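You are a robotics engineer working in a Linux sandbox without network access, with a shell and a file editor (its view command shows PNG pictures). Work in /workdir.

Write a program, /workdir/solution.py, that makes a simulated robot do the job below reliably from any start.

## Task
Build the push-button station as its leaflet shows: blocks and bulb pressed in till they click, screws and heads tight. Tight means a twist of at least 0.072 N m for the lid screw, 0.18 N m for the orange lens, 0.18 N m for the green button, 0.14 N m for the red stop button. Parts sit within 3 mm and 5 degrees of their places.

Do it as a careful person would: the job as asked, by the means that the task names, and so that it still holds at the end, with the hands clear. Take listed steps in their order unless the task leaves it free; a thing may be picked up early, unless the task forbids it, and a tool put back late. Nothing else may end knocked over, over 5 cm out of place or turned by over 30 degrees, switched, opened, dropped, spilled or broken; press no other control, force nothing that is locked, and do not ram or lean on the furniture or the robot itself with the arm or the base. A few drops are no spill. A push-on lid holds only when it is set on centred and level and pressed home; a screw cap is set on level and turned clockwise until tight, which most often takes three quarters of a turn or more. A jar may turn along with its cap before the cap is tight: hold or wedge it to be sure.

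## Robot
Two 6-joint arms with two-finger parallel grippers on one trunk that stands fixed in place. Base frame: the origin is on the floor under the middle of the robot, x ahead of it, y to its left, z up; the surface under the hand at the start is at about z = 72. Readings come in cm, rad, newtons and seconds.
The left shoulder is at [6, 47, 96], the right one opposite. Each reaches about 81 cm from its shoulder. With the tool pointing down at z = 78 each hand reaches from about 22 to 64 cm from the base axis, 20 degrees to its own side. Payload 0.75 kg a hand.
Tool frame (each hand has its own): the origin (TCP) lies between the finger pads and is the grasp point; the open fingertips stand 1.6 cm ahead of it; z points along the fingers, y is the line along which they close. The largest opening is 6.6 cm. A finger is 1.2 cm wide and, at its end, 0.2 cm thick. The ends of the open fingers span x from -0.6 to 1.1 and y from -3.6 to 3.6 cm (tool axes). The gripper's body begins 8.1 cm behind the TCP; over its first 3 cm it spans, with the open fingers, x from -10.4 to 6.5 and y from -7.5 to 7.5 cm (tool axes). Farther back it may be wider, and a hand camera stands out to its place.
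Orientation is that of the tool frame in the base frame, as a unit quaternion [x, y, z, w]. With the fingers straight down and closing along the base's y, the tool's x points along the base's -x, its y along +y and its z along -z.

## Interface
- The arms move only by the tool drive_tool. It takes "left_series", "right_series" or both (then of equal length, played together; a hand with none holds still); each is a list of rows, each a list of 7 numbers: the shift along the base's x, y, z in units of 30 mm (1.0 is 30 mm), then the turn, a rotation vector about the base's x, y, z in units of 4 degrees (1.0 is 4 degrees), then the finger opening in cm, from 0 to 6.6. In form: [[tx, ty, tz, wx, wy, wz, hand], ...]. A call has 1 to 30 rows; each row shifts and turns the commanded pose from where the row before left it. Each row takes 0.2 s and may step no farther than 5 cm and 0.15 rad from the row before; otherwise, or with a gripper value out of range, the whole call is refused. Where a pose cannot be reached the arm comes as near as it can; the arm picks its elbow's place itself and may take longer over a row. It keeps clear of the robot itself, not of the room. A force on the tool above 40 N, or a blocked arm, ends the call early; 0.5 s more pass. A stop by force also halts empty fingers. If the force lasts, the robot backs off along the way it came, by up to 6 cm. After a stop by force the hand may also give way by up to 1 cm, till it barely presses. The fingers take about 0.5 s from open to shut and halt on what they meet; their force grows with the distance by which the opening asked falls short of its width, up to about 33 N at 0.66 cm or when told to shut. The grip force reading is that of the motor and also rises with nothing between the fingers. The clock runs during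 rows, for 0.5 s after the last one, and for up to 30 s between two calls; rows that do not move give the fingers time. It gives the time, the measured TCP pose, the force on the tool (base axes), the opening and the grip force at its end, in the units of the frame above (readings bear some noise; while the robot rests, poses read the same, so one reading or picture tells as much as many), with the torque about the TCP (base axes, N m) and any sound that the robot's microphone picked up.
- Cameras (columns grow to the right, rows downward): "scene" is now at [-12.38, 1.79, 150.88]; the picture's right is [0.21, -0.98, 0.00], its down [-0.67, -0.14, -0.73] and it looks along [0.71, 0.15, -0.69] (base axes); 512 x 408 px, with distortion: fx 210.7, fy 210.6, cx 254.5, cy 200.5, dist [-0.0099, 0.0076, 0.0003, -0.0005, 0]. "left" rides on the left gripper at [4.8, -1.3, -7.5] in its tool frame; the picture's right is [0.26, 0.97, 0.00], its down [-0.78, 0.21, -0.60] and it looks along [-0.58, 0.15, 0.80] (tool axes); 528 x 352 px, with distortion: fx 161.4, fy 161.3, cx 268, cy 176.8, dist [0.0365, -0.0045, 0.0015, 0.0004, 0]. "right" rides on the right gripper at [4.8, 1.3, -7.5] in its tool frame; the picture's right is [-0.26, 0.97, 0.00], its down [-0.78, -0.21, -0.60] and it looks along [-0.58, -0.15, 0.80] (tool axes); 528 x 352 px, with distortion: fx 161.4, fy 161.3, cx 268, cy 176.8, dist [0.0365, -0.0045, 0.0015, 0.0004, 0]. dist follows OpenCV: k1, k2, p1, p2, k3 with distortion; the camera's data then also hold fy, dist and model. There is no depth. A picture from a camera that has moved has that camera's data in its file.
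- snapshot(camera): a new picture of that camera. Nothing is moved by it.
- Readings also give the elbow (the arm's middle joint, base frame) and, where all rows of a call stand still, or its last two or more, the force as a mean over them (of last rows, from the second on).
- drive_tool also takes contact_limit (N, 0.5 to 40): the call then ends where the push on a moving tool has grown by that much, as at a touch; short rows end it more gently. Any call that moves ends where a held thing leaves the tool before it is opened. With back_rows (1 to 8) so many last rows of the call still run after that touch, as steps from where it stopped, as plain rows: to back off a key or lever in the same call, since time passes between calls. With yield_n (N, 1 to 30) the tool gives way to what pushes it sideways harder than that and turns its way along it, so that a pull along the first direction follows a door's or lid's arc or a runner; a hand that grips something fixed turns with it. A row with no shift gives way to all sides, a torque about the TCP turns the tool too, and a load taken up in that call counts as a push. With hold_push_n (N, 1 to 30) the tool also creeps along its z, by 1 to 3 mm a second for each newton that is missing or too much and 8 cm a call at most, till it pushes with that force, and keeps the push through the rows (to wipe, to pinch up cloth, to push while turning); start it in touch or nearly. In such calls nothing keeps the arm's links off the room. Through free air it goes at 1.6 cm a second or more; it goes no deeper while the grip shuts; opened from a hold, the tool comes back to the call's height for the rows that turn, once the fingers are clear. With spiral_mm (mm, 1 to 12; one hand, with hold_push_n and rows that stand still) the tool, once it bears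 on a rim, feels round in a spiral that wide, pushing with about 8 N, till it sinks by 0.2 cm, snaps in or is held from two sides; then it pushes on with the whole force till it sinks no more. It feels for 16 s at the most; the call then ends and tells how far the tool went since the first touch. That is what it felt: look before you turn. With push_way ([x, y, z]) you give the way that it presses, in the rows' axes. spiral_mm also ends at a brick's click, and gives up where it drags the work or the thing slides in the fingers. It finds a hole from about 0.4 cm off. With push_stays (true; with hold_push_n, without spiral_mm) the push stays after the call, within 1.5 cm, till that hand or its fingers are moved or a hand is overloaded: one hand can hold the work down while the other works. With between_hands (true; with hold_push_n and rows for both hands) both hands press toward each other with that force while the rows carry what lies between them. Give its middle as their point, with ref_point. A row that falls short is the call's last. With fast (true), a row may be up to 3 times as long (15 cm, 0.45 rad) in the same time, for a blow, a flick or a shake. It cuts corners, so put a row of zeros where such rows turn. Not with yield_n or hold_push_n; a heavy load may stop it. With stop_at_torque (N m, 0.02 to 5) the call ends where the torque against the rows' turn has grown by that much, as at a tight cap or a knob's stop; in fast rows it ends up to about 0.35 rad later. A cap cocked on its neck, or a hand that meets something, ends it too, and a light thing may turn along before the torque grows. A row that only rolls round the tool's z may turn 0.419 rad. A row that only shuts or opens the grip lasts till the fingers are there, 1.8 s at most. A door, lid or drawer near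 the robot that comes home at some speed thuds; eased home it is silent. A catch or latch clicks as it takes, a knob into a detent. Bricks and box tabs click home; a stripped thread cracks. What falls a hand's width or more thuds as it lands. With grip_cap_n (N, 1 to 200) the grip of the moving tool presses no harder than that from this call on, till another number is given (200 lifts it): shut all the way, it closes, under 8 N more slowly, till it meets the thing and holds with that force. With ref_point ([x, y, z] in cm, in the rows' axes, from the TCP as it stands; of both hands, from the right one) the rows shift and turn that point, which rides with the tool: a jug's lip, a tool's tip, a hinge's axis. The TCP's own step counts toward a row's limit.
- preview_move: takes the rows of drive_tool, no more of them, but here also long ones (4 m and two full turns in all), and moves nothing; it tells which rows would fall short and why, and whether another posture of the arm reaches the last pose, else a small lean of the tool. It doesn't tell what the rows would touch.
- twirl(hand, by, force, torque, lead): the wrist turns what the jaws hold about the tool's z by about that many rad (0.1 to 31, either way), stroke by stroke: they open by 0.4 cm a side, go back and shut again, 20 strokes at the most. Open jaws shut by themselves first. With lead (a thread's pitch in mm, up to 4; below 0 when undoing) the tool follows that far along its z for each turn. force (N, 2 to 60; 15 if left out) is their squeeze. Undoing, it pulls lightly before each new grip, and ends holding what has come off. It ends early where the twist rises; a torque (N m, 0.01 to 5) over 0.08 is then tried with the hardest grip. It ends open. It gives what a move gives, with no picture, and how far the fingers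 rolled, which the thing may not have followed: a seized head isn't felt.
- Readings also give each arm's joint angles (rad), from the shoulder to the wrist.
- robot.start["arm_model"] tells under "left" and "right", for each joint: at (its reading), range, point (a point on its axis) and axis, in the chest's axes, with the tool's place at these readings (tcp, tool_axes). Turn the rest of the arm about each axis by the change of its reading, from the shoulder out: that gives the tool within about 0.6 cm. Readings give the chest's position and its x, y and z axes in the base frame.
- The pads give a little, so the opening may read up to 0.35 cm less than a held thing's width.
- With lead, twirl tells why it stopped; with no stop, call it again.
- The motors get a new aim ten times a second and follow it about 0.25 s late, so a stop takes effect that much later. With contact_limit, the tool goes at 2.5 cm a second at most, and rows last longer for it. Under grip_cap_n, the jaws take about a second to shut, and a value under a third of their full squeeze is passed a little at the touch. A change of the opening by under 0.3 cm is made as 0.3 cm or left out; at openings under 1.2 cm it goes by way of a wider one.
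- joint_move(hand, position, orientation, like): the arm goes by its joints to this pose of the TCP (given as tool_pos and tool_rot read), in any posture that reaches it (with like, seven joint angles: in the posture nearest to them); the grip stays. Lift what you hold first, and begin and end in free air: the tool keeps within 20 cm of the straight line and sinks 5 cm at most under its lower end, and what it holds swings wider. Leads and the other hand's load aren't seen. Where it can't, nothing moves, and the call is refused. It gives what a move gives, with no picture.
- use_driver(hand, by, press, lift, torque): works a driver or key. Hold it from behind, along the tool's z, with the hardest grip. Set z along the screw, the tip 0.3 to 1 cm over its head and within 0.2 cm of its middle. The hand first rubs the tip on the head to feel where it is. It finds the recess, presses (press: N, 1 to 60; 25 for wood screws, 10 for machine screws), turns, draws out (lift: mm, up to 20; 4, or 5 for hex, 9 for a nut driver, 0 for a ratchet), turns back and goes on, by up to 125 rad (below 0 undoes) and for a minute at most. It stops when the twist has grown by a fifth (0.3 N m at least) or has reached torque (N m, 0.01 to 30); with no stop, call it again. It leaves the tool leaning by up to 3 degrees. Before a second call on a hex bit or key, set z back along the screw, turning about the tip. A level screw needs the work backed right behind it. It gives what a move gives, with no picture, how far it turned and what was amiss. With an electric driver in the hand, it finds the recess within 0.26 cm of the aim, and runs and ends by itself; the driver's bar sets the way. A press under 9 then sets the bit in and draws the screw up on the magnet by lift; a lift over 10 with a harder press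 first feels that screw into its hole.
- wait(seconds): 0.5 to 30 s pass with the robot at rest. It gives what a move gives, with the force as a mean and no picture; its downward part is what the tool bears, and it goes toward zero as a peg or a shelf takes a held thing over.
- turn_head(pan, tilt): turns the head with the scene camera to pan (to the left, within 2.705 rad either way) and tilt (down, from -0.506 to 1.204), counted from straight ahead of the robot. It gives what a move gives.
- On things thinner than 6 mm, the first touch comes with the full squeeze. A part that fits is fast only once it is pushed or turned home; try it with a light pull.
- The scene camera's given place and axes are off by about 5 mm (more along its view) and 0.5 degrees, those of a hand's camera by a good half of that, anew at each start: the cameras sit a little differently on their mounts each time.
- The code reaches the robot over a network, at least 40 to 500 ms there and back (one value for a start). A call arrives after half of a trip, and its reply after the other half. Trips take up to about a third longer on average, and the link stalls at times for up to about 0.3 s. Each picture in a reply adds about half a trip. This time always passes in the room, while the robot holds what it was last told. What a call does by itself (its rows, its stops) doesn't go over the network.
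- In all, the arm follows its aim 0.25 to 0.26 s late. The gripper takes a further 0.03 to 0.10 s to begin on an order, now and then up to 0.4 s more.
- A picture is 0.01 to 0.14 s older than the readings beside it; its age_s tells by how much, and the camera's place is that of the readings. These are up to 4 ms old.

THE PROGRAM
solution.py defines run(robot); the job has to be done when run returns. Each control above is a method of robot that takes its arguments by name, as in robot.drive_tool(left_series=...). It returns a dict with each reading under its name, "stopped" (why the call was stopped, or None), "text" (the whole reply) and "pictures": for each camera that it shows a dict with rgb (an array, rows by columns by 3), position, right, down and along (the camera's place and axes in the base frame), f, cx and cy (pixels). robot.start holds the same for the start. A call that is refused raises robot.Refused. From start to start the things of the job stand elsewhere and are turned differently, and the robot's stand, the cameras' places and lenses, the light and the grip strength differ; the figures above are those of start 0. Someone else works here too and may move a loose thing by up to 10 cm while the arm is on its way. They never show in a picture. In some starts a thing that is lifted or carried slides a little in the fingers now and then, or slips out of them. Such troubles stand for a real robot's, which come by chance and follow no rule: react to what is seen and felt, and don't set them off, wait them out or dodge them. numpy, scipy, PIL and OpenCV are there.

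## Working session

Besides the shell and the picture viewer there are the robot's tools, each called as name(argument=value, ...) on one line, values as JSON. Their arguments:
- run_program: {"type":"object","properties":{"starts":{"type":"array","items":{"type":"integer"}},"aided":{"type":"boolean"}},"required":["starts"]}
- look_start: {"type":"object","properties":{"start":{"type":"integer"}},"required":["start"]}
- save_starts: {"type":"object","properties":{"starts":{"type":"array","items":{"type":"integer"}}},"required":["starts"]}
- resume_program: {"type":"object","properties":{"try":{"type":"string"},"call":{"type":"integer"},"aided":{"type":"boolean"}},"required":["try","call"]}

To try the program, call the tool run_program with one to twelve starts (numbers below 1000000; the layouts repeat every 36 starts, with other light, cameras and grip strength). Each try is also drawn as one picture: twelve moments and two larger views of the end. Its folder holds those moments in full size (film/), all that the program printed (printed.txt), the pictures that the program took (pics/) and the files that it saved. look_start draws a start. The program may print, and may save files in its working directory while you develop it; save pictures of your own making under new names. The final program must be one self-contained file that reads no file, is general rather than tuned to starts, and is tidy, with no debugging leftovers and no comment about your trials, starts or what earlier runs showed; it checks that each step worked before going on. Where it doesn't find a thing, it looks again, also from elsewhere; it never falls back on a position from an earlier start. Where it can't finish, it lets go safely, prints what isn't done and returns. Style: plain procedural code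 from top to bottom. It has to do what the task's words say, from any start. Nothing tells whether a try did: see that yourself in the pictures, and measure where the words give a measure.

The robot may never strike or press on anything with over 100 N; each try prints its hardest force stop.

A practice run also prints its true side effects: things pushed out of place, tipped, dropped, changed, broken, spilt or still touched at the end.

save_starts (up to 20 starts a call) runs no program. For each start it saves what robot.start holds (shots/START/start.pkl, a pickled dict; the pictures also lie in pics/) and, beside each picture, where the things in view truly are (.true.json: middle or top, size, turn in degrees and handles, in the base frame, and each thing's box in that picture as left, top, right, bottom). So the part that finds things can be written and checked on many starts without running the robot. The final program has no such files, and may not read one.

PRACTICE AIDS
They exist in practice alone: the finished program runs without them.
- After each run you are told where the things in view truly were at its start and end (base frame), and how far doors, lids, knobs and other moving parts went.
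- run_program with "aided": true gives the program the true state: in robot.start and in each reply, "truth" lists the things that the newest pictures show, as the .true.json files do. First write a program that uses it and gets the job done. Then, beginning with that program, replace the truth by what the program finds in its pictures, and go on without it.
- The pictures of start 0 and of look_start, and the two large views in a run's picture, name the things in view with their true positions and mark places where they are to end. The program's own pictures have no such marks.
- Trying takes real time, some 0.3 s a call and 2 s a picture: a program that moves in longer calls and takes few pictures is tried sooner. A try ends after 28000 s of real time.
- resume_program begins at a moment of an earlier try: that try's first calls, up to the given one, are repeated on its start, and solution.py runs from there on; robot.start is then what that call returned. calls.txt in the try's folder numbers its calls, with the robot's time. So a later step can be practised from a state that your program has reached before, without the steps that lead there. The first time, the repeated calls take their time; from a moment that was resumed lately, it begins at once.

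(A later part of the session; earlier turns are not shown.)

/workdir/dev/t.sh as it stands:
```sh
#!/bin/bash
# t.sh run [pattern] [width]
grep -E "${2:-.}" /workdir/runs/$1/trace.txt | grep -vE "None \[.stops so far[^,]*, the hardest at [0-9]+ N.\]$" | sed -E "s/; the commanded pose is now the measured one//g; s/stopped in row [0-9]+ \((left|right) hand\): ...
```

```bash
cd /workdir && cat src/85_fitting.py src/86_tightening.py src/88_driver.py
```

```text
# ---------------------------------------------------------------- fitting parts
# A "place" is a part's pose in the frame of the case.

def spiral(step, count):
    """Offsets that cover a disc evenly, from its middle outward."""
    return [step * k ** 0.5 * np.array([cos(2.4 * k), sin(2.4 * k)]) for k in (0, *range(count - 1))]


def station_in(cell, view):
    """Where the case, with all that is fitted to it, appears in a view, and the share of its edges found."""
    T, others = cell["poses"]["case"], solids_about(cell, ["case", *cell["fitted"]])
    result = fit([view], station_shape(cell), T, near_pose(T, (0.4, 0.4, 0.1), (0.5, 0.5, 2)), (8, 4, 2, 2), others)
    if result[1] < 0.6:
        starts = [T @ standing(x, y, 0, yaw) for x, y, yaw in product((-0.6, 0.6), (-0.6, 0.6), (-0.1, 0, 0.1))]
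        result = best_fit([result] + [fit([view], station_shape(cell), start, near_pose(start, (0.5, 0.5, 0.1), (0.5, 0.5, 3)),
                                          (10, 5, 3, 2), others) for start in starts])
    debug("station", cell, view, station_shape(cell), result[0], result[1], difference(result[0], T))
    return result[:2]


def sight_station(cell, view):
    seen, found = station_in(cell, view)
    if found < 0.35:
        cell["lost"] = True
        raise Setback("the case is not where it was")
    move_station(cell, seen)
    return seen


def held_pose(arm):
    return tool_pose(arm) @ arm["in hand"]


def feel_round(cell, arm):
    """Lets the held part seek its hole under a light push."""
    rows = {arm["hand"] + "_series": [[0] * 6 + [arm["opening"]]] * 3}
    take_readings(cell, cell["robot"].drive_tool(**rows, hold_push_n=3, spiral_mm=3, push_way=[0, 0, -1]))
    arm["aim"], arm["synced"] = arm["q"].copy(), False


def correct_depth(arm, excess):
    """A part that touches too high up is farther from the camera than it looked."""
    eye = inverse(tool_pose(arm)) @ camera_at(arm["hand"], arm["errors"], arm["q"])
    along = unit(arm["in hand"][:3, 3] - eye[:3, 3])
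    arm["as gripped"] = shift(0.8 * np.clip(excess, -0.15, 0.3) * along) @ arm["in hand"]


def settle(cell, arm, place):
    """Lowers a part that has passed the rim. Returns whether it is seen to be in."""
    goal, proud = cell["poses"]["case"] @ place, PARTS[arm["holds"]]["proud"]
    lower(cell, arm, arm["in hand"][:3, 3], goal[:3, 3] + 0.5 * proud * Z, give=0.4, gently=arm["holds"] in PLATES)
    felt = difference(held_pose(arm), goal) * np.eye(6)[2]
    view, seen = look_at_hand(cell, arm)
    off = difference(held_pose(arm), sight_station(cell, view) @ place) if seen else felt
    if off[2] < -0.3:
        off = felt
    debug("settled", cell, arm["holds"], off, arm["force"])
    return off[2] < proud + 0.25 and hypot(*off[:2]) < 0.5 and hypot(*off[3:5]) < 0.25


def sink_screw(cell, arm, place):
    """Lowers a screw into the lid as far as it goes. Returns whether it is well in."""
    goal = apply(cell["poses"]["case"] @ place, 0.3 * Z)
    height = lower(cell, arm, arm["in hand"][:3, 3], goal, give=0.4, gently=True) + 0.3
    debug("sunk", cell, height, held_pose(arm)[:3, 3] - goal, arm["force"])
    if height > SHANK - 1:
        correct_depth(arm, height - SHANK)
    return height < 2


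def set_in(cell, arm, place):
    """Brings the held part over its place and feels its way past the rim."""
    name, clicks = arm["holds"], cell["clicks"]
    entry, proud = PARTS[name]["entry"], PARTS[name]["proud"]
    pivots = name in SCREWS + PLATES
    for count, offset in enumerate(spiral(0.04, 10 if pivots else 5)):
        goal = sight_station(cell, carry(cell, arm, cell["poses"]["case"] @ place, entry + 3)) @ place
        align(cell, arm, shift((entry + 0.5) * Z) @ goal @ inverse(arm["in hand"]), arm["in hand"][:3, 3], 0.3)
        goal = sight_station(cell, look_at_hand(cell, arm)[0]) @ place
        foot = arm["in hand"][:3, 3]
        align(cell, arm, shift((*offset, entry + 0.2)) @ goal @ inverse(arm["in hand"]), foot, 0.05)
        debug("aligned", cell, name, count, difference(held_pose(arm), goal))
        lower(cell, arm, foot, goal[:3, 3] + max(0.5 * proud, entry - 0.4) * Z, give=0.3, gently=pivots)
        sunk = entry - difference(held_pose(arm), goal)[2]
        debug("lower", cell, sunk, difference(held_pose(arm), goal), arm["force"])
        if sunk < 0.19:
            correct_depth(arm, -sunk)
            if (count or name == "bulb") and not pivots:
                feel_round(cell, arm)
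                sunk = entry - difference(held_pose(arm), goal)[2]
                debug("felt", cell, difference(held_pose(arm), goal), arm["force"])
        if (sunk >= 0.19 and (sink_screw if name in SCREWS else settle)(cell, arm, place)) or cell["clicks"] > clicks:
            return
        lift(cell, arm, entry + 2.5)
    raise Setback(f"the {name} did not go in")


def press_home(cell, arm, clicks):
    """Presses harder and harder till more clicks than these have been heard."""
    aim = arm["aim"]
    for force in range(8, 44, 4):
        if cell["clicks"] == clicks and np.linalg.norm(arm["force"]) < 32:
            send(cell, arm, [aim + bearing(arm, -force * Z)] * 2)
            debug("press", cell, force, held_pose(arm)[:3, 3], arm["force"])
    send(cell, arm, [aim])
    if cell["clicks"] == clicks:
        raise Setback(f"the {arm['holds']} did not click")


def measure_fit(cell, arm, name, place):
    """How far a part sits from its place, as seen from three sides; None if it is not seen there."""
    shape, case = PARTS[name]["shape"], cell["poses"]["case"]
    views = look_from(cell, arm, close_poses(cell, arm, apply(case @ place, PARTS[name]["corners"].max(0) * Z), [name]))
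    sightings = [station_in(cell, view) for view in views]
    move_station(cell, best_fit(sightings)[0])
    case, others = cell["poses"]["case"], solids_about(cell, [name])
    for view, (seen, _) in zip(views, sightings):
        view["camera"] = case @ inverse(seen) @ view["camera"]
    if name in SCREWS:
        views += [steely(view) for view in views]
    starts = [shift(k * Z) @ case @ place for k in (0, 0.3, 0.6)] + [cell["poses"][name]]
    if name in PLATES:
        starts += [case @ place @ standing(0, 0, 0.05, yaw) for yaw in np.radians(range(-60, 61, 10))]
    T, found, _ = best_fit([fit(views, shape, T, near_pose(T, 0.3, 4), (reach, 3, 2, 2), others)
                            for T in starts for reach in (3, 6)])
    debug("check", cell, views[0], shape, T, name, found, difference(inverse(case) @ T, place), dump=views[:3])
    cell["poses"][name] = T
    return difference(inverse(case) @ T, place) if found > (0.3 if name in SNAPS + SCREWS else 0.42) else None


def close_enough(part, off, proud):
    top = off[:3] + np.cross(off[3:], part["corners"].max(0) * Z)
    return (hypot(*top[:2]) < 0.3 and -0.17 < off[2] < proud + 0.15 and hypot(*off[3:5]) < 0.02 + 0.2 / part["radius"]
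            and (part["turns"] == ROUND or abs(off[5]) < radians(4)))


def sits_well(cell, arm, name, place, proud):
    """Whether a part is seen in its place, standing at most so much proud. In doubt the other hand looks too."""
    offs = (measure_fit(cell, viewer, name, place) for viewer in (arm, other_arm(cell, arm)))
    return any(off is not None and close_enough(PARTS[name], off, proud) for off in offs)


def fetch(cell, name, goals):
    """Gets a located part into a hand in a grip that suits one of the goals. Returns the arm and that goal."""
    for _ in range(6):
        move = plan(cell, name, goals)
        debug("PLAN", cell, name, move["arm"]["hand"], move["final"], move["width"], (move["from"] @ move["grip"])[:3, 2], "rough" if move["to"] is None else (move["to"] @ move["grip"])[:3, 2])
        pick(cell, name, move)
        if move["final"]:
            return move["arm"], move["to"]
        if move["to"] is None:
            lay_aside(cell, move["arm"])
        else:
            put_down(cell, move["arm"], move["to"])
        locate(cell, name)
    raise Setback(f"no good grip on the {name} was found")


def install(cell, name):
    """Brings a part to its place in the station, and checks that it sits there. What has clicked in is not pulled out again."""
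    locate(cell, name)
    part, case = PARTS[name], cell["poses"]["case"]
    place = shift(part["place"])
    if name not in cell["clicked"] or np.linalg.norm(middle_of(cell, name) - apply(case @ place, part["middle"])) > 1:
        above = shift((1.4 if name in SCREWS else 0.5 * part["proud"]) * Z)
        arm, goal = fetch(cell, name, [case @ place @ above])
        place, clicks = inverse(case) @ goal @ inverse(above), cell["clicks"]
        set_in(cell, arm, place)
        if name in SNAPS:
            press_home(cell, arm, clicks)
            cell["clicked"].append(name)
        let_go(cell, arm)
        if not sits_well(cell, arm, name, place, part["proud"]):
            raise Setback(f"the {name} does not sit in its place")
    cell["fitted"][name] = place
    for inside in SNAPS if name == "lid" else []:
        cell["fitted"].pop(inside, None), cell["poses"].pop(inside, None)
        cell["done"].append(inside)


def secure(cell, name):
    """Fits a part unless it is seen to sit in its place already."""
    place = cell["fitted"].get(name)
    if place is None or not sits_well(cell, cell["arms"]["right"], name, place, PARTS[name]["proud"]):
        cell["fitted"].pop(name, None)
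        install(cell, name)


def put_aside(cell, name):
    """Takes a located part to a free spot of the bench, upright if it can stand."""
    goals = [T for T, _ in resting_places(cell, relief(cell, [name]), PARTS[name])]
    put_down(cell, *fetch(cell, name, [T for T in goals if T[2, 2] > 0.9] or goals))
# ---------------------------------------------------------------- turning with the fingers

def upright_tool(arm, case, name, height, roll, point):
    """The pose of an upright tool, rolled by an angle, that has one of its points at a height over a part's place."""
    spot = apply(case, PARTS[name]["place"] + height * Z)
    return pointing(arm["hand"], spot, 0) @ pose(rot_z(roll)) @ shift(-point)


def turn_wrist(cell, arm, steps, torque, point=np.zeros(3)):
    """Turns the tool clockwise about one of its points. Returns after how many rad the twist rose to a torque, if at all."""
    command, start = forward(arm["hand"], arm["aim"]), arm["q"][5]
    aims = [joints_for(arm["hand"], command @ pose(rot_z(angle), point) @ shift(-point)) for angle in np.cumsum(steps)]
    stop = drive(cell, arm, aims, stop_at_torque=torque)
    return abs(arm["q"][5] - start) if stop and "torque" in stop else np.inf


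def twist_head(cell, arm, name, steps, offset, torque):
    """Grips a head from above, its axis offset from the wrist's along the pads, and turns it. Returns as turn_wrist."""
    _, height, width = THREADS[name]
    hold = name, height + FINGER_TIP, -sum(steps) / 2, offset * X
    travel(cell, arm, shift(3 * Z) @ upright_tool(arm, cell["poses"]["case"], *hold), width + 1.2)
    T = upright_tool(arm, sight_station(cell, photograph(cell, arm)), *hold)
    align(cell, arm, shift(0.4 * Z) @ T, TIPS, 0.07)
    lower(cell, arm, TIPS, apply(T, TIPS), give=0.3)
    grip(cell, arm)
    debug("gripped", cell, apply(inverse(T) @ tool_pose(arm), TIPS) - TIPS, arm["force"], arm["gap"])
    turned = turn_wrist(cell, arm, steps, torque) if abs(arm["gap"] - width) < 0.3 else np.inf
    debug("turned", cell, name, torque, turned, arm["moment"][2], arm["force"], arm["gap"], spy=arm)
    relax(cell, arm)
    set_fingers(cell, arm, width + 1.2, 3)
    lift(cell, arm, 3.2)
    return turned


def run_down(cell, name):
    """Turns a screw in with the fingers, till it is seen to be down or they can do no more."""
    arm = cell["arms"]["right"]
    make_way(cell, arm)
    for strokes in (5, 3):
        for _ in range(strokes):
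            twist_head(cell, arm, name, [0.2] * 28, 0.1, 0.2)
        off = measure_fit(cell, arm, name, cell["fitted"][name])
        if off is not None and off[2] < 0.15:
            return


def tighten(cell, name):
    """Runs a head down and then twists it well past what is asked, till a new grip meets that twist at once."""
    arm, needed = cell["arms"]["right"], HEADS[name][0]
    make_way(cell, arm)
    for _ in range(12):
        if twist_head(cell, arm, name, [0.2] * 28, 0.1, 0.8 * needed) < np.inf:
            if any(twist_head(cell, arm, name, [0.1] * 16, 0.25, 1.25 * needed) < 0.8 for _ in range(2)):
                break
    else:
        raise Setback(f"the {name} did not get tight")
    if not sits_well(cell, arm, name, cell["fitted"][name], 0.1):
        raise Setback(f"the {name} is not screwed right down")


def take_off(cell, name):
    """Unscrews a head and puts it aside."""
    arm = cell["arms"]["right"]
    make_way(cell, arm)
    for _ in range(4):
        twist_head(cell, arm, name, [-0.2] * 28, 0.1, 1)
    del cell["fitted"][name]
    locate(cell, name)
    put_aside(cell, name)


def mount_head(cell, name, plate):
    """Screws a head on over its plate. If the plate has turned aside by then, the head comes off again."""
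    if name not in cell["fitted"]:
        secure(cell, plate)
    secure(cell, name)
    tighten(cell, name)
    off = measure_fit(cell, cell["arms"]["right"], plate, cell["fitted"][plate])
    if off is not None and abs(off[5]) > radians(8):
        take_off(cell, name)
        raise Setback(f"the {plate} has turned under the {name}")
# ---------------------------------------------------------------- the screwdriver

def pivot(turn):
    """A turn about the spot between the pads, in the tool's frame."""
    return pose(rot(turn), PADS) @ shift(-PADS)


def turn_between(a, b):
    """The least turn that takes one direction to another."""
    return unit(np.cross(a, b) + 1e-9 * Y) * acos(np.clip(unit(a) @ unit(b), -1, 1))


def swing_driver(cell, arm, way):
    """Stands the screwdriver on its point and swings the hand round the handle, till it points a given way in the fingers."""
    for count in range(6):
        point = arm["in hand"][:3, 3]
        turn = turn_between(way, point)
        debug("slant", cell, turn, arm["in hand"][:3, 2], point, arm["gap"])
        if np.linalg.norm(turn) < (0.06 if count == 0 else 0.008 * count + 0.015):
            return
        swings = np.array([pivot(part) for part in np.linspace(0, turn + 0.03 * unit(turn), int(np.linalg.norm(turn) / 0.05) + 4)])
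        arcs = np.array([standing(*spot, yaw) @ inverse(arm["in hand"]) @ swings
                         for spot in free_spots(cell, relief(cell), 2) for yaw in np.radians(range(0, 360, 15))])
        start = arcs[posture_cost(readings_for(arm, arcs)).sum(1).argmin(), 0]
        travel(cell, arm, shift(4 * Z) @ start)
        align(cell, arm, shift(Z) @ start, point, 0.3)
        lower(cell, arm, point, apply(start, point) - Z)
        debug("stood", cell, apply(tool_pose(arm), point) - apply(start, point), apply(start, point), arm["force"])
        start = tool_pose(arm)
        drive(cell, arm, [arm["aim"]] * 2, grip_cap_n=12)
        follow(cell, arm, readings_for(arm, start @ swings), push=-8 * Z)
        drive(cell, arm, [arm["aim"]] * 2, grip_cap_n=200)
        debug("swung", cell, arm["force"], difference(tool_pose(arm), start @ swings[-1]))
        swung = turn_between(point, apply(inverse(tool_pose(arm)) @ start, point))
        guesses = [pivot(share * swung) @ arm["in hand"] for share in (1, 0.75, 0.5, 0.25, 0)]
        arm["as gripped"] = arm["in hand"] = guesses[0]
        lift(cell, arm, 4)
        look_at_hand(cell, arm, guesses[1:])
    raise Setback("the screwdriver did not turn in the fingers")


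def take_driver(cell):
    """Picks the screwdriver up at a slant, with the fingers toward its point."""
    name, grips, arm = "screwdriver", grips_of(DRIVER), cell["arms"]["right"]
    if "driver's rest" in cell:
        put_driver_back(cell)
    else:
        locate(cell, name)
    poses = np.array(alike(DRIVER, cell["poses"][name]))
    slants = np.array([turn_between(Z, inverse(G)[:3, 3])[1] for G in grips[0]])
    costs = holding_costs(arm, relief(cell, [name]), poses, grips) + np.where(slants > 0, slants, np.inf)
    if not np.isfinite(costs.min()):
        raise Setback("the screwdriver is out of reach")
    start, best = np.unravel_index(costs.argmin(), costs.shape)
    debug("drivergrip", cell, costs.min(), slants[best])
    cell.setdefault("driver's rest", (poses[start], inverse(grips[0][best])[:3, 3]))
    pick(cell, name, {"arm": arm, "from": poses[start], "grip": grips[0][best], "width": grips[1][best]})
    return arm


def set_on(cell, arm, T, point, force):
    """Brings a point of the tool onto its place at T by the shoulder alone, so that it cannot stray, and presses it down."""
    _, axes, points = arm_chain(arm["hand"], readings_for(arm, T))
    rise = np.cross(apply(T, point) - points[1], axes[1])
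    miss = align(cell, arm, shift(0.7 * unit(rise)) @ T, point, 0.05, unit(rise))
    dip = np.eye(6)[1] * ((1.3 + miss @ unit(rise)) / np.linalg.norm(rise) + FRICTION[1] * (1 - arm["play"][1]))
    send(cell, arm, np.linspace(arm["aim"], arm["aim"] + dip, 7)[1:])
    debug("seton", cell, apply(tool_pose(arm), point) - apply(T, point), arm["force"], point, miss - (miss @ unit(rise)) * unit(rise))
    send(cell, arm, [arm["aim"] + bearing(arm, -k * force * Z) for k in (0.5, 1)])
    debug("pressed", cell, apply(tool_pose(arm), point) - apply(T, point), arm["force"])


def twist_screw(cell, arm, name, offset):
    """Sets the screwdriver on a screw and turns it. Returns whether it has twice met a twist well past what is asked."""
    swing_driver(cell, arm, Z)
    hold, needed = (name, SCREW_LENGTH + 0.25, -2.8), THREADS[name][0]
    travel(cell, arm, shift(3 * Z) @ upright_tool(arm, cell["poses"]["case"], *hold, arm["in hand"][:3, 3]))
    view, held = look_at_hand(cell, arm)
    point = arm["in hand"][:3, 3]
    if not held or point[2] < 15:
        raise Setback("the screwdriver has slid in the fingers")
    T = shift((*offset, 0)) @ upright_tool(arm, sight_station(cell, view), *hold, point)
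    set_on(cell, arm, T, point, 8)
    turned = turn_wrist(cell, arm, [0.14] * 35, 1.5 * needed, point)
    debug("turned", cell, name, 1.5 * needed, turned, arm["moment"][2], arm["force"], apply(tool_pose(arm), point) - apply(T, point), spy=arm)
    if turned < np.inf:
        send(cell, arm, [arm["q"] + sag(arm["hand"], arm["q"]) + bearing(arm, -16 * Z)] * 2)
        debug("again", cell, apply(tool_pose(arm), point) - apply(T, point), arm["force"], arm["moment"][2])
        turned = turn_wrist(cell, arm, [0.07] * 10, 1.8 * needed, point)
        debug("confirm", cell, name, 1.8 * needed, turned, arm["moment"][2], arm["force"], apply(tool_pose(arm), point) - apply(T, point), spy=arm)
    glide(cell, arm, shift(3 * Z) @ tool_pose(arm))
    return turned < np.inf


def drive_screw(cell, arm, name):
    """Feels round for a screw's recess, till the screw is tight."""
    if not any(twist_screw(cell, arm, name, offset) for offset in spiral(0.06, 24)):
        raise Setback(f"the {name} did not get tight")


def lay_driver_down(cell, arm):
    rest, way = cell["driver's rest"]
    swing_driver(cell, arm, way)
    put_down(cell, arm, rest)


def drive_screws(cell):
    arm = take_driver(cell)
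    for name in SCREWS:
        drive_screw(cell, arm, name)
    lay_driver_down(cell, arm)
    for name in SCREWS:
        if not sits_well(cell, arm, name, cell["fitted"][name], 0.05):
            raise Setback(f"the {name} is not screwed right down")


def put_driver_back(cell):
    """Sees to it that the screwdriver lies as it lay."""
    name, rest = "screwdriver", cell["driver's rest"][0]
    for _ in range(3):
        locate(cell, name)
        if np.linalg.norm(middle_of(cell, name) - apply(rest, DRIVER["middle"])) < 3 and cell["poses"][name][:3, 2] @ rest[:3, 2] > 0.95:
            return
        put_down(cell, *fetch(cell, name, [rest]))
    raise Setback("the screwdriver did not stay in its place")
```

```bash
cd /workdir && dev/t.sh 046_start37 "SETBACK|STEP|slant|stood|swung|drivergrip|turned|confirm|seton|FAILED" 200 | tail -70
```

```text
[978 1916s] turned right screw .108 inf .05 [-.2 1.4 12.1] [-.277 .405 -.586] [(77.7, 25.0)]
[979 1918s] slant [-.053 -.026 .] [.116 -.054 -.992] [-.426 .873 16.292] 3.13
[987 1940s] seton [.033 .146 -.11] [-1. -.9 10.8] [-.477 1.248 16.146] [-.028 .052 -.008]
[990 1942s] turned right screw .108 .184 -.04 [.1 -.3 .] [.106 .126 -.359] [(77.7, 18.0)]
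[993 1947s] confirm right screw .13 inf .05 [.3 .9 3.4] [-.048 .287 -.44] [(77.7, 17.0)]
[994 1949s] slant [-.077 -.029 .] [.118 -.08 -.99] [-.477 1.248 16.146] 3.13
[1002 1960s] stood [.288 .272 -.043] [44. -11. 72.89] [-1.4 1.8 13.7]
[1005 1964s] swung [-1.1 -.16 7.64] [.065 .053 -.177 -.003 . .004]
[1007 1966s] slant [-.005 .034 .] [.059 -.002 -.998] [.539 .086 15.965] 3.06
[1013 1980s] stood [.44 .087 .059] [44. -11. 72.89] [.3 -.9 10.]
[1016 1984s] swung [-1.18 -1.86 5.93] [.4 -.275 -.114 -.001 .004 -.005]
[1018 1985s] slant [-.005 .011 .] [.082 . -.997] [.175 .084 15.903] 3.06
[1028 2012s] seton [-.047 -.012 -.355] [.7 .7 5.8] [.1 .146 15.889] [.008 .065 -.022]
[1032 2021s] turned right screw .108 inf .03 [1.4 1.7 13.2] [-.031 .566 -.486] [(77.7, 18.0)]
[1033 2023s] slant [-.009 .006 .] [.086 -.003 -.996] [.1 .146 15.889] 3.06
[1041 2045s] seton [.032 .051 -.005] [-.1 -1.5 11.1] [-.134 .367 15.64] [.06 -.017 -.012]
[1045 2054s] turned right screw .108 inf .02 [1.3 1.3 17.1] [.115 .657 -.098] [(77.7, 18.0)]
[1046 2056s] slant [-.023 -.009 .] [.101 -.022 -.995] [-.134 .367 15.64] 3.03
[1053 2076s] seton [-.039 .093 -.382] [.5 -.2 2.9] [-.623 .762 15.578] [.009 .053 -.019]
[1057 2088s] turned right screw .108 inf .06 [.3 .6 10.4] [-.134 .248 -.594] [(77.7, 18.0)]
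[1058 2090s] slant [-.049 -.04 .] [.131 -.047 -.99] [-.623 .762 15.578] 3.03
[1065 2103s] stood [.251 .246 -.09] [44. -11. 72.89] [-1. 1.6 13.1]
[1068 2107s] swung [-2.06 -1.77 7.] [.259 .046 -.086 -.003 .003 -.008]
[1070 2109s] slant [-.05 .005 .] [.089 -.048 -.995] [.069 .762 15.218] 2.99
[1078 2123s] stood [.027 .258 .186] [44. -11. 72.89] [.2 1.3 9.]
[1081 2127s] swung [-1.55 -1.7 5.84] [.256 .126 -.127 -.002 -.002 -.003]
[1083 2129s] slant [-. .003 .] [.091 .007 -.996] [.042 .004 15.228] 2.96
[1090 2146s] seton [-.129 -.049 -.409] [-.1 -.1 3.6] [.07 .019 15.239] [-.011 .023 -.004]
[1094 2157s] turned right screw .108 inf .0 [3. 3.8 9.7] [-.118 .546 -.588] [(77.7, 18.0)]
[1095 2159s] slant [-.001 .005 .] [.089 .006 -.996] [.07 .019 15.239] 2.96
[1102 2178s] seton [.058 .185 .005] [1.1 .3 9.1] [-.353 .339 15.041] [-.038 .03 .002]
[1106 2189s] turned right screw .108 inf .07 [.6 2.1 9.5] [-.366 .246 -.67] [(77.7, 17.0)]
[1107 2191s] slant [-.023 -.023 .] [.118 -.022 -.993] [-.353 .339 15.041] 2.92
[1110 2200s] SETBACK the screwdriver has slid in the fingers
[1112 2203s] slant [-.003 -.993 .003] [.216 -.014 -.976] [-1.876 .054 14.783] 2.92
[1123 2223s] stood [.268 .051 -.365] [44. -11. 72.89] [1.1 1.6 9.9]
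[1126 2231s] swung [.91 .7 13.2] [-.042 .402 .247 .007 .01 -.011]
[1128 2233s] slant [-.005 .039 .005] [-.747 -.007 -.665] [11.781 .105 9.245] 2.72
[1136 2246s] stood [.022 .307 -.018] [44. . 72.89] [-.6 -1.8 5.7]
[1139 2249s] swung [-.69 -.91 8.1] [.082 .2 -.139 . .004 -.005]
[1141 2251s] slant [.008 -.029 -.009] [-.697 .012 -.717] [11.047 -.184 9.948] 2.69
[1147 2260s] stood [.157 .397 -.046] [44. . 72.89] [-.5 -.9 4.2]
[1150 2264s] swung [.36 1.89 7.95] [-.124 .322 -.029 .003 .008 -.005]
[1152 2266s] slant [.001 .059 -.001] [-.755 .001 -.655] [11.843 -.028 8.916] 2.69
[1159 2275s] stood [.077 .556 .028] [44. . 72.89] [-1.3 -1.8 6.4]
[1162 2280s] swung [-.18 -.35 7.45] [.03 .236 -.08 -.003 .012 -.006]
[1164 2281s] slant [.015 -.062 -.017] [-.671 .024 -.741] [10.674 -.34 10.271] 2.69
[1170 2290s] stood [.055 .4 -.107] [44. -. 72.89] [-.5 -.1 4.]
[1173 2294s] swung [1.28 2.26 6.51] [-.259 .385 -.013 -.004 .007 -.004]
[1175 2296s] slant [.004 .074 -.005] [-.765 .006 -.644] [11.95 -.092 8.702] 2.69
[1182 2312s] stood [.208 .101 -.026] [44. -. 72.89] [-.4 -.9 4.7]
[1185 2316s] swung [-.54 -.92 7.47] [.238 .017 -.113 .006 .001 -.013]
[1187 2318s] SETBACK the screwdriver did not turn in the fingers
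[1189 2320s] slant [-.006 -.021 .007] [-.703 -.009 -.711] [11.029 .14 9.765] 2.69
[1195 2334s] SETBACK the right hand has met something on its way down
[1197 2336s] slant [-.006 -.073 .007] [-.655 -.007 -.755] [10.303 .124 10.126] 2.62
[1204 2351s] stood [.085 .481 .01] [44. . 72.89] [.2 .1 5.1]
[1207 2355s] swung [1.56 1.35 9.65] [.183 .123 .008 -. .004 -.012]
[1209 2356s] slant [.004 .025 -.004] [-.724 .005 -.69] [11.245 -.081 9.081] 2.62
[1215 2365s] stood [.111 .303 .005] [44. . 72.89] [.9 .4 3.8]
[1218 2369s] swung [-.89 -.93 8.19] [-.082 .224 -.059 -. .01 -.007]
[1220 2371s] slant [.006 -.02 -.007] [-.693 .009 -.721] [10.784 -.127 9.531] 2.62
[1224 2384s] SETBACK the right hand has met something on its way down
[1226 2385s] slant [.003 -.04 -.003] [-.68 .005 -.733] [10.609 -.061 9.756] 2.62
[1230 2393s] SETBACK the right hand has met something on its way down
[1230 2393s] FAILED tighten the screws
[1232 2395s] slant [.001 -.029 -.001] [-.687 .003 -.727] [10.702 -.027 9.639] 2.62
[1236 2403s] SETBACK the right hand has met something on its way down
[1238 2405s] slant [.004 -.046 -.004] [-.676 .006 -.737] [10.566 -.079 9.847] 2.62
[1242 2412s] SETBACK the right hand has met something on its way down
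```

```bash
cd /workdir && cat dev/devrun.py; cat dev/m.py
```

```text
"dev harness: logs calls, keeps views"
import base
from base import *
T0=os.times().elapsed
class Spy:
    def __init__(s,robot,n=0): s._r=robot; s.Refused=robot.Refused; s.start=robot.start; s.truth={}; s.f=open('trace.txt','w'); s.n=n; s.clock=0; s.note(robot.start); s.last=robot.start
    def note(s,r):
        for t in r.get('truth',[]): s.truth[t['name']+(str(round(t['centre'][1])) if t['name']=='lid screw' else '')]=t
        s.clock=r.get('clock',s.clock)
    def __getattr__(s,name):
        def call(**kw):
            s.n+=1
            try: r=getattr(s._r,name)(**kw)
            except s.Refused as e: s.log('REFUSED',name,e); raise
            s.note(r); s.last=r
            notes=[l for l in r['text'].split('\n') if l and not l.startswith(('clock','left_','right_','chest','head pan','left joints','right joints','taken','truth'))]
            if notes or r.get('stopped'): s.log('NOTE',name,r.get('stopped'),notes)
            return r
        return call
    def log(s,*a): print(f'[{s.n} {s.clock:.0f}s]',*[round(float(x),3) if isinstance(x,(float,np.floating)) else x for x in a],file=s.f,flush=True)
def slim(v): return {k:x for k,x in v.items() if k not in('tone','tints','open')}
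def debug(tag,cell,*a,dump=None,spy=None):
    r=cell['robot']
    if spy and 'truth' in r.start:
        r.snapshot(camera=spy['hand']); spot=cell['poses'][a[0]][:3,3]
        a=(*a,[(t['centre'][2],t['yaw']-r.truth['station case']['yaw']) for t in r.last['truth'] if np.linalg.norm((t['centre']-spot)[:2])<2.5 and t['name'][-4:]==a[0][-4:]])
    if a and isinstance(a[0],dict) and 'rgb' in a[0]:
        os.makedirs('dbg',exist_ok=True); v,sh,T=a[:3]; a=a[3:]
        px=project(v,apply(T,sh['edges'][:,:3]))[0].clip(0,(528,352)); c=(px.min(0)+px.max(0))/2; h=int(np.ptp(px,axis=0).max()/2+14)
        im=draw(v,[(sh,T)],sc=max(1,round(200/h)),crop=(c,h)); im=cv2.resize(im,(360,360),interpolation=cv2.INTER_AREA)
        cv2.putText(im,f'{r.n} {tag}',(4,14),0,0.5,(0,255,255),1); cv2.imwrite(f'dbg/{r.n:04d}_{tag}.png',im)
        pickle.dump((slim(v),T),open(f'dbg/{r.n:04d}_{tag}.pkl','wb'))
    if dump: os.makedirs('dbg',exist_ok=True); pickle.dump(([slim(v) for v in dump],{k:v for k,v in cell.items() if k!='robot'},a,r.truth),open(f'dbg/{r.n:04d}_{tag}_all.pkl','wb'))
    r.log(tag,*a)
base.debug=debug
def checkpoint(cell,tag=''):
    r=cell['robot']; os.makedirs('ck',exist_ok=True); pickle.dump({k:v for k,v in cell.items() if k!='robot'},open(f'ck/{r.n}.pkl','wb')); r.log('CHECKPOINT',tag,'cpu %.0f real %.0f'%(time.process_time(),os.times().elapsed-T0))
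base.checkpoint=checkpoint
def begin(robot,ck=None):
    if robot.start['clock']>0:
        start=os.getcwd().split('_')[-1]; best=None
        for f in sorted(glob.glob(f'/workdir/runs/*_{start}/ck/*.pkl')):
            run=os.path.dirname(os.path.dirname(f)); n=int(os.path.basename(f)[:-4])
            if not os.path.exists(run+'/calls.txt'): continue
            t=[float(l.split()[1]) for l in open(run+'/calls.txt') if l.split()[0]==str(n)]
            if t and (best is None or abs(t[0]-robot.start['clock'])<=best[0]): best=(abs(t[0]-robot.start['clock']),f,n)
        cell=pickle.load(open(best[1],'rb')); cell['robot']=Spy(robot,best[2]); cell['robot'].log('RESUMED',best); return cell
    return new_cell(Spy(robot))
def whole(robot,steps=None,upto=None,tries=3,step=None):
    cell=begin(robot)
    if step is not None: cell['step']=step
    steps=steps or list_steps(); cell.setdefault('step',0); base.print=lambda *a:None
    while cell['step']<len(steps[:upto]):
        w,*a=steps[cell['step']]; checkpoint(cell,w)
        if not attempt(cell,*a,tries=tries): print('FAILED',w); debug('FAILED',cell,w); break
        cell['step']+=1
    attempt(cell,stand_clear,tries=2); checkpoint(cell,'end'); return cell
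def start_no(): return int(os.getcwd().split('start')[-1].split('_')[0])
def inject(names,share=0.5):
    "opens the fingers part way through the first travel with each of these parts"
    names=list(names); real=base.travel
    def travel(cell,arm,T,opening=None):
        if arm['holds'] in names:
            names.remove(arm['holds']); S=tool_pose(arm); real(cell,arm,nudge(S,share*difference(T,S)))
            gap=arm['gap']; set_fingers(cell,arm,gap+1.5,3); set_fingers(cell,arm,0,3); debug('INJECTED',cell,arm['holds'],held_pose(arm)[:3,3])
            raise Setback('injected drop')
        real(cell,arm,T,opening)
    base.travel=travel
import sys,glob,cv2,numpy as np
from base import grid
run=sys.argv[1]; lo,hi=int(sys.argv[2]),int(sys.argv[3]); tags=sys.argv[4].split(',') if len(sys.argv)>4 and sys.argv[4] else None; sz=int(sys.argv[5]) if len(sys.argv)>5 else 300
fs=[f for f in sorted(glob.glob(f'/workdir/runs/{run}/dbg/*.png')) if lo<=int(f.split('/')[-1][:4])<=hi and (not tags or f.split('_')[-1][:-4] in tags)]
grid([cv2.resize(cv2.imread(f),(sz,sz),interpolation=cv2.INTER_AREA) for f in fs[:30]],min(len(fs),1500//sz))
```

```bash
cd /workdir && dev/t.sh 046_start37 "SETBACK|CHECKPOINT|slant|stood|swung|drivergrip|turned|confirm|seton|again|pressed|check " 200 | awk -F'[][ ]' '$2>740 && $2<1000'
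```

```text
[744 1401s] check right screw .675 [.002 -.007 -.059 -.01 -.005 -.]
[744 1401s] CHECKPOINT turn the left screw in cpu 45 real 1470
[756 1428s] turned left screw .2 inf .0 [-1.6 -1.7 6.5] .78 [(77.9, 66.0)]
[773 1466s] turned left screw .2 inf .04 [-1.3 -1.2 2.] .78 [(77.9, 105.0)]
[787 1497s] turned left screw .2 inf .02 [.6 -.5 6.4] .78 [(77.8, 146.0)]
[801 1528s] turned left screw .2 inf .05 [-.2 .8 8.2] .78 [(77.7, 187.0)]
[816 1566s] turned left screw .2 inf .01 [1. .5 .4] .0 [(77.7, 39.0)]
[826 1584s] check left screw .631 [.016 -.006 -.056 -.005 -.005 .002]
[826 1584s] CHECKPOINT tighten the screws cpu 46 real 1724
[832 1600s] drivergrip 1.038 .867
[844 1622s] slant [-.018 .885 .] [-.781 -.021 -.625] [13.595 .283 11.118] 3.23
[850 1634s] stood [.358 .063 -.088] [44. -11. 72.89] [-1.4 -2. 7.1]
[853 1641s] swung [-2.54 -1.92 4.63] [-.15 .078 -.373 .001 .01 .005]
[855 1643s] slant [-.011 -.022 .] [.082 -.015 -.997] [-.38 .19 16.954] 3.2
[862 1656s] stood [.18 .478 .026] [44. -11. 72.89] [-.1 2.1 10.9]
[865 1659s] swung [-.89 -.87 9.33] [.144 -.045 -.024 -.005 -.004 .002]
[867 1661s] slant [.001 .037 .] [.02 -.003 -1.] [.629 -.011 16.947] 3.2
[873 1670s] stood [.264 .551 .01] [44. -11. 72.89] [.1 . 11.]
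[876 1674s] swung [-2.73 -2.07 7.16] [-.155 .393 -.047 .002 .001 .005]
[878 1676s] slant [-.001 .017 .] [.041 -.005 -.999] [.286 .012 16.931] 3.2
[884 1691s] seton [.094 .078 -.001] [-1.4 -1.9 10.9] [.274 .067 16.901] [-.018 -.008 .008]
[885 1692s] pressed [.112 .087 -.016] [-1.3 -2. 16.7]
[888 1701s] turned right screw .108 inf .17 [3.2 1.8 12.9] [-.085 .458 -.384] [(77.7, 26.0)]
[889 1703s] slant [-.004 .016 .] [.044 -.008 -.999] [.274 .067 16.901] 3.16
[899 1730s] seton [.05 .061 -.023] [-.6 -1.2 10.9] [-.02 .243 16.834] [.034 .012 -.013]
[900 1731s] pressed [.265 .148 -.03] [.5 -.2 17.5]
[903 1740s] turned right screw .108 inf .05 [-.1 .3 17.] [.151 .506 -.04] [(77.7, 25.0)]
[904 1741s] slant [-.014 -.001 .] [.063 -.018 -.998] [-.02 .243 16.834] 3.16
[911 1761s] seton [-.094 -.021 -.054] [-1. -1. 6.6] [-.287 .336 16.783] [.017 .044 -.018]
[912 1762s] pressed [.034 .044 -.072] [-.2 -1.9 16.3]
[915 1771s] turned right screw .108 inf .05 [.5 .6 11.5] [-.246 .304 -.606] [(77.7, 25.0)]
[916 1773s] slant [-.02 -.017 .] [.086 -.022 -.996] [-.287 .336 16.783] 3.13
[927 1802s] seton [.094 .12 -.168] [-.6 1. 9.6] [-.206 1.076 16.525] [-.063 .012 .014]
[928 1803s] pressed [.084 .117 -.164] [-.5 -1.3 15.9]
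[931 1814s] turned right screw .108 inf .07 [-.7 .8 14.6] [-.119 .412 -.288] [(77.7, 25.0)]
[932 1816s] slant [-.065 -.012 .] [.097 -.066 -.993] [-.206 1.076 16.525] 3.16
[938 1828s] stood [-.058 .558 .116] [44. -11. 72.89] [-.6 .5 13.1]
[941 1832s] swung [-.93 -.19 5.87] [.011 .254 -.168 -.004 -.002 -.005]
[943 1834s] slant [-.009 .05 .] [.04 -.006 -.999] [.829 .146 16.519] 3.13
[949 1846s] stood [.287 .249 .063] [44. -11. 72.89] [-.2 -.8 10.5]
[952 1850s] swung [-1.29 -1.8 7.21] [.212 -.249 -.162 .005 .001 -.013]
[954 1852s] slant [-.012 -.008 .] [.1 -.005 -.995] [-.139 .194 16.361] 3.13
[961 1871s] seton [-.073 -.057 -.318] [-.5 -.6 2.] [-.146 .19 16.357] [-.037 .04 -.002]
[962 1872s] pressed [-.095 -.081 -.315] [. -.2 11.3]
[965 1881s] turned right screw .108 inf .1 [1.9 1.1 12.5] [-.178 .53 -.455] [(77.7, 25.0)]
[966 1883s] slant [-.012 -.009 .] [.099 -.004 -.995] [-.146 .19 16.357] 3.13
[974 1905s] seton [.084 .11 -.023] [-.4 -1.5 10.3] [-.426 .873 16.292] [-.008 .044 -.011]
[975 1906s] pressed [.333 .228 -.064] [2. .4 16.2]
[978 1916s] turned right screw .108 inf .05 [-.2 1.4 12.1] [-.277 .405 -.586] [(77.7, 25.0)]
[979 1918s] slant [-.053 -.026 .] [.116 -.054 -.992] [-.426 .873 16.292] 3.13
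[987 1940s] seton [.033 .146 -.11] [-1. -.9 10.8] [-.477 1.248 16.146] [-.028 .052 -.008]
[988 1941s] pressed [.029 .102 -.345] [.7 -.5 13.8]
[990 1942s] turned right screw .108 .184 -.04 [.1 -.3 .] [.106 .126 -.359] [(77.7, 18.0)]
[991 1944s] again [.197 .158 -.448] [1.3 1.4 4.9] -.03
[993 1947s] confirm right screw .13 inf .05 [.3 .9 3.4] [-.048 .287 -.44] [(77.7, 17.0)]
[994 1949s] slant [-.077 -.029 .] [.118 -.08 -.99] [-.477 1.248 16.146] 3.13
```

```bash
cd /workdir && for r in runs/04[0-6]* runs/03[5-9]*; do [ -f $r/trace.txt ] && { n=$(grep -c "seton" $r/trace.txt); [ $n -gt 0 ] && echo $r $n; }; done
```

```text
runs/040_start19 2
runs/040_start24 2
runs/040_start28 2
runs/040_start5 2
runs/041_start0 3
runs/041_start12 6
runs/041_start16 2
runs/041_start18 3
runs/041_start2 5
runs/041_start23 2
runs/041_start25 2
runs/041_start27 2
runs/041_start30 2
runs/041_start33 3
runs/041_start4 3
runs/046_start37 12
runs/046_start46 3
runs/046_start56 2
runs/035_start15 22
runs/035_start9 27
runs/036_start11 8
runs/036_start12 33
runs/036_start31 40
runs/036_start9 14
runs/039_start31 2
```

```bash
cd /workdir && for r in 041_start12 041_start2 041_start0 041_start18 041_start33 041_start4 046_start46 046_start56 041_start16 041_start23 041_start25; do echo == $r; dev/t.sh $r "seton|pressed|turned (right|left) screw .108|confirm" 150 | sed -E 's/^\[[0-9]+ [0-9]+s\] //'; done
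```

```text
== 041_start12
seton [-.015 -.009 -.021] [-.2 -1. 6.] [.358 .148 17.045] [-.053 -.008 .019]
pressed [-.021 -.036 -.04] [-.5 -.3 15.5]
seton [-.051 -.027 .036] [-1.3 -.7 8.4] [-.024 .176 17.305] [-.049 -.013 .018]
pressed [.106 .017 .029] [.1 -.5 16.4]
seton [.027 .013 .04] [-.2 . 7.9] [-.323 .262 17.283] [-.001 .036 -.007]
pressed [.238 .059 .015] [.3 .2 15.8]
seton [.048 .06 .146] [-2.9 -1.8 10.5] [-.344 .556 17.346] [-.021 -.026 .012]
pressed [.057 .079 .071] [-1.4 .9 9.2]
seton [.021 .004 -.084] [-1. -.4 6.7] [.138 .983 17.698] [-.04 .023 .008]
pressed [.286 .019 -.103] [.4 .6 15.4]
confirm right screw .13 .158 -.05 [-.3 .2 .1] [.013 .049 -.435] [(77.7, -26.0)]
seton [.049 -.266 -.106] [-2.5 -1.1 3.5] [.03 .907 17.579] [.06 -.031 -.006]
pressed [.27 -.153 -.141] [2.3 2.2 14.9]
confirm left screw .13 .111 -.07 [-1.2 -1.3 -.2] [.027 -.496 -.255] [(77.7, 24.0)]
== 041_start2
seton [.004 .076 -.] [-1.3 -1.4 8.] [.643 .027 17.229] [-.03 -.046 .022]
pressed [.009 .09 -.009] [-1.7 -.9 16.]
seton [-.075 -.035 .001] [-2.8 -2.3 10.5] [.612 .019 17.202] [.012 .012 -.007]
pressed [-.031 .001 .01] [-.9 -1.8 17.2]
seton [-.009 -.009 .021] [. -.2 9.2] [.488 .044 17.393] [-. .045 -.014]
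pressed [-.001 -. -.001] [-.8 -.1 17.]
seton [.04 -.067 -.198] [-1.2 -1.5 6.9] [.465 .016 17.358] [-.057 .013 .011]
pressed [.025 -.086 -.194] [.4 .2 13.6]
confirm right screw .13 .143 -.05 [-.5 -.9 2.2] [.006 .005 -.267] [(77.7, -31.0)]
seton [.002 .01 .124] [-2. -2.1 4.3] [.514 -.076 17.343] [.018 -.028 .004]
pressed [.018 .021 .122] [.6 .3 15.2]
confirm left screw .13 .145 -.06 [-2. -1.9 -.8] [.023 .051 .033] [(77.7, 9.0)]
== 041_start0
seton [.048 -.021 -.087] [-2.9 -2.2 11.9] [.478 .21 17.071] [.045 .007 -.015]
pressed [.126 -.003 -.089] [-.2 .7 17.1]
seton [-.041 -.24 -.235] [-.4 -.2 3.5] [.254 .159 17.045] [.02 .026 -.012]
pressed [-.015 -.232 -.234] [-1. .5 13.1]
confirm right screw .13 .138 -.03 [.1 -1. 3.] [-.123 -.123 -.34] [(77.7, -19.0)]
seton [.011 -.12 -.127] [-.5 . 3.4] [.335 .02 17.37] [.019 -.012 -.]
pressed [.017 -.111 -.146] [-1.8 -.8 12.9]
confirm left screw .13 .108 -.02 [1.2 1.2 2.8] [-.01 -.059 -.242] [(77.7, -10.0)]
== 041_start18
seton [.128 -.012 -.077] [-1.3 -.2 9.9] [-.412 .111 16.874] [-.013 .026 -.004]
pressed [.373 .106 -.075] [. .4 18.]
seton [.026 -.166 -.264] [-.7 -1. 6.7] [-.607 .335 16.808] [-.011 -.025 .01]
pressed [.028 -.152 -.262] [. -.2 14.3]
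confirm right screw .13 .113 -.03 [-.5 .7 1.6] [.073 -.175 -.376] [(77.7, .0)]
seton [-.049 -.043 -.132] [-1.3 -.9 1.1] [-.646 .211 16.787] [-.012 -.026 .009]
pressed [-.031 -.055 -.141] [-.7 -.2 11.3]
confirm left screw .13 .113 -.03 [.5 .4 3.] [.338 -.138 -.278] [(77.7, -3.0)]
== 041_start33
seton [-.112 -.029 -.097] [-1.2 -1.5 6.9] [.325 -.011 16.888] [.007 .016 -.007]
pressed [-.081 -.003 -.107] [-2.1 -2.6 15.9]
seton [.042 -.134 -.261] [-.7 -.8 5.1] [.08 -.269 16.837] [-.041 -.027 .019]
pressed [.041 -.127 -.273] [.5 -.5 13.8]
confirm right screw .13 .153 -.03 [.8 .4 2.1] [.092 -.174 -.379] [(77.7, -22.0)]
seton [-.165 -.15 -.138] [-1.7 -2.1 3.4] [-.01 -.337 16.794] [-.001 -.029 .008]
pressed [-.152 -.133 -.143] [-.6 -1.8 13.1]
confirm left screw .13 .093 -.05 [.5 -.8 2.6] [-.105 .039 -.255] [(77.7, -2.0)]
== 041_start4
seton [-.052 -.151 -.237] [-1.7 -1.9 6.4] [.554 -.022 16.941] [-.006 .032 -.007]
pressed [-.059 -.128 -.242] [-1.6 -.7 15.2]
seton [-.03 -.105 -.317] [.4 -.4 2.6] [.581 -.051 16.946] [-.035 .018 .006]
pressed [-.006 -.107 -.324] [-.7 -.5 13.]
confirm right screw .13 .08 -.07 [.9 . 3.3] [.014 -.033 -.362] [(77.7, 64.0)]
seton [.034 -.095 -.229] [.7 -.1 -.5] [.538 -.054 16.927] [-.017 -.006 .005]
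pressed [.004 -.073 -.285] [-1.1 -.7 10.3]
confirm left screw .13 .122 -.07 [2.5 2.4 4.6] [-.061 -.109 -.244] [(77.7, 20.0)]
== 046_start46
seton [.012 -.126 -.245] [-1.9 -1.9 7.2] [.477 .216 17.057] [.019 -.047 .009]
pressed [.017 -.132 -.242] [-.7 -1.3 15.6]
confirm right screw .13 .137 -.04 [-.1 -1.3 2.9] [.013 -.126 -.358] [(77.7, -4.0)]
seton [.144 .158 .101] [-2.2 -2.6 5.4] [.458 .137 17.031] [.022 .017 -.008]
pressed [.134 .16 .101] [-.4 .1 15.6]
seton [.039 -.041 -.096] [. -.5 4.5] [.488 .115 17.04] [.002 -.022 .006]
pressed [.038 -.033 -.096] [-1.8 -2.3 12.9]
confirm left screw .13 .138 -.06 [-.6 .2 .4] [.047 -.082 -.223] [(77.7, -11.0)]
== 046_start56
seton [.083 -.152 -.277] [-2.4 -2.1 8.8] [.071 .061 17.015] [.052 .025 -.021]
pressed [.071 -.143 -.284] [.3 -1. 17.]
confirm right screw .13 .113 -.06 [.5 .4 4.8] [.05 -.188 -.372] [(77.7, -14.0)]
seton [.117 -.091 -.139] [1.8 3.2 9.2] [.064 .02 16.966] [-.046 -.009 .009]
pressed [.122 -.074 -.152] [-.3 . 11.2]
confirm left screw .13 .137 -.05 [.1 1.3 4.4] [.115 -.108 -.251] [(77.7, 13.0)]
== 041_start16
seton [.078 -.135 -.249] [-.1 -.6 5.8] [.125 .07 17.003] [.04 -.011 -.007]
pressed [.083 -.136 -.244] [-.8 -1. 14.8]
confirm right screw .13 .113 -.06 [. -.2 5.] [.036 -.204 -.357] [(77.7, -21.0)]
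seton [-.186 -.139 .038] [-2. -3.2 4.8] [.12 .013 16.972] [-.016 -.035 .012]
pressed [-.088 -.059 .017] [-1.3 -.3 13.4]
confirm left screw .13 .16 -.01 [.5 1.9 5.] [.053 -.241 -.271] [(77.7, -5.0)]
== 041_start23
seton [.07 -.138 -.182] [.2 -.6 6.6] [.098 -.063 16.93] [.006 .003 -.003]
pressed [.116 -.14 -.205] [-1.3 .4 15.]
confirm right screw .13 .133 -.02 [.9 -.3 2.5] [.088 -.098 -.26] [(77.7, -24.0)]
seton [.038 -.049 -.045] [-.4 -1.4 2.2] [.088 -.136 16.909] [-.044 -.02 .013]
pressed [.056 -.034 -.061] [-.5 -3. 13.2]
confirm left screw .13 .144 -.06 [1.3 1.6 2.2] [.063 -.021 -.152] [(77.7, -52.0)]
== 041_start25
seton [.026 .092 .003] [-2.1 -1. 9.2] [-.211 .026 16.866] [-.017 .068 -.013]
pressed [.189 .137 -.035] [-.7 -1.3 16.8]
confirm right screw .13 .136 -.04 [.2 -.2 5.3] [-.191 -.002 -.403] [(77.7, -27.0)]
seton [-.018 -.109 .047] [-2.1 -3.8 5.] [-.544 .183 16.763] [-.032 -.036 .015]
pressed [.16 -.121 -.153] [-.8 -1.9 13.4]
confirm left screw .13 .09 -.05 [.6 .3 4.7] [.237 -.163 -.262] [(77.7, -35.0)]
```

```bash
cd /workdir && dev/t.sh 046_start37 "turned right screw .2|station" 200 | awk -F'[][ ]' '$2>640 && $2<1000' | cut -c1-120 | tail -32; ls runs/046_start37/dbg | awk -F_ '$1>875 && $1<910'; ls runs/046_start37/pics | awk -F_ '$1>875 && $1<910' | head -20
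```

```text
[669 1234s] station .878 [-.019 -.088 -.017 -.002 . -.002]
[669 1234s] station .843 [-.014 -.037 .003 -.004 .002 -.002]
[669 1234s] station .829 [-.069 .03 -.045 .007 . -.004]
[671 1238s] station .806 [-.066 .074 -.029 .002 .002 -.]
[685 1269s] station .769 [. .012 -.022 -.001 -.001 -.005]
[699 1302s] station .792 [-.027 -.016 -.01 -.001 -.001 -.002]
[713 1334s] station .807 [.007 -.003 .006 .002 -.001 -.002]
[727 1365s] station .809 [-.065 -.023 -.041 .002 . -.004]
[744 1401s] station .797 [.023 -.103 -.039 -. .004 .002]
[744 1401s] station .725 [.048 -.048 .051 .006 .002 .003]
[744 1401s] station .84 [.099 .005 -.016 .001 -.004 -.003]
[746 1407s] station .838 [-.111 .007 -.059 .005 .005 .005]
[762 1442s] station .874 [-.066 -.116 -.056 .004 .004 .006]
[779 1481s] station .831 [-.05 -.018 -.019 .003 .002 .005]
[793 1512s] station .812 [-.003 .014 -.06 .003 .002 .001]
[807 1544s] station .853 [.043 -.081 -.06 .003 .001 -.003]
[826 1584s] station .871 [-.032 -.55 -.011 -. .001 .006]
[826 1584s] station .682 [. -.488 -.061 .001 .003 .01]
[826 1584s] station .791 [-.043 -.44 -.048 .008 .002 .006]
[880 1681s] station .739 [-.083 .064 -.127 .003 .007 -.001]
[892 1712s] station .782 [-.103 .025 -.096 .003 .012 .002]
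[907 1751s] station .748 [.002 .01 -.121 .003 .011 .001]
[919 1782s] station .721 [.039 -.011 -.117 .002 .008 .001]
[957 1861s] station .716 [-.005 .001 -.099 .002 .009 .]
[969 1892s] station .727 [.036 .033 -.098 .002 .008 -.001]
[982 1928s] station .726 [.01 -.031 -.097 .003 .008 -.]
0878_hand.pkl
0878_hand.png
0880_hand.pkl
0880_hand.png
0880_station.pkl
0880_station.png
0892_hand.pkl
0892_hand.png
0892_station.pkl
0892_station.png
0907_hand.pkl
0907_hand.png
0907_station.pkl
0907_station.png
879_right.json
879_right.png
885_right.json
885_right.png
887_right.json
887_right.png
889_right.json
889_right.png
891_right.json
891_right.png
893_right.json
893_right.png
895_right.json
895_right.png
898_right.json
898_right.png
907_right.json
907_right.png
```

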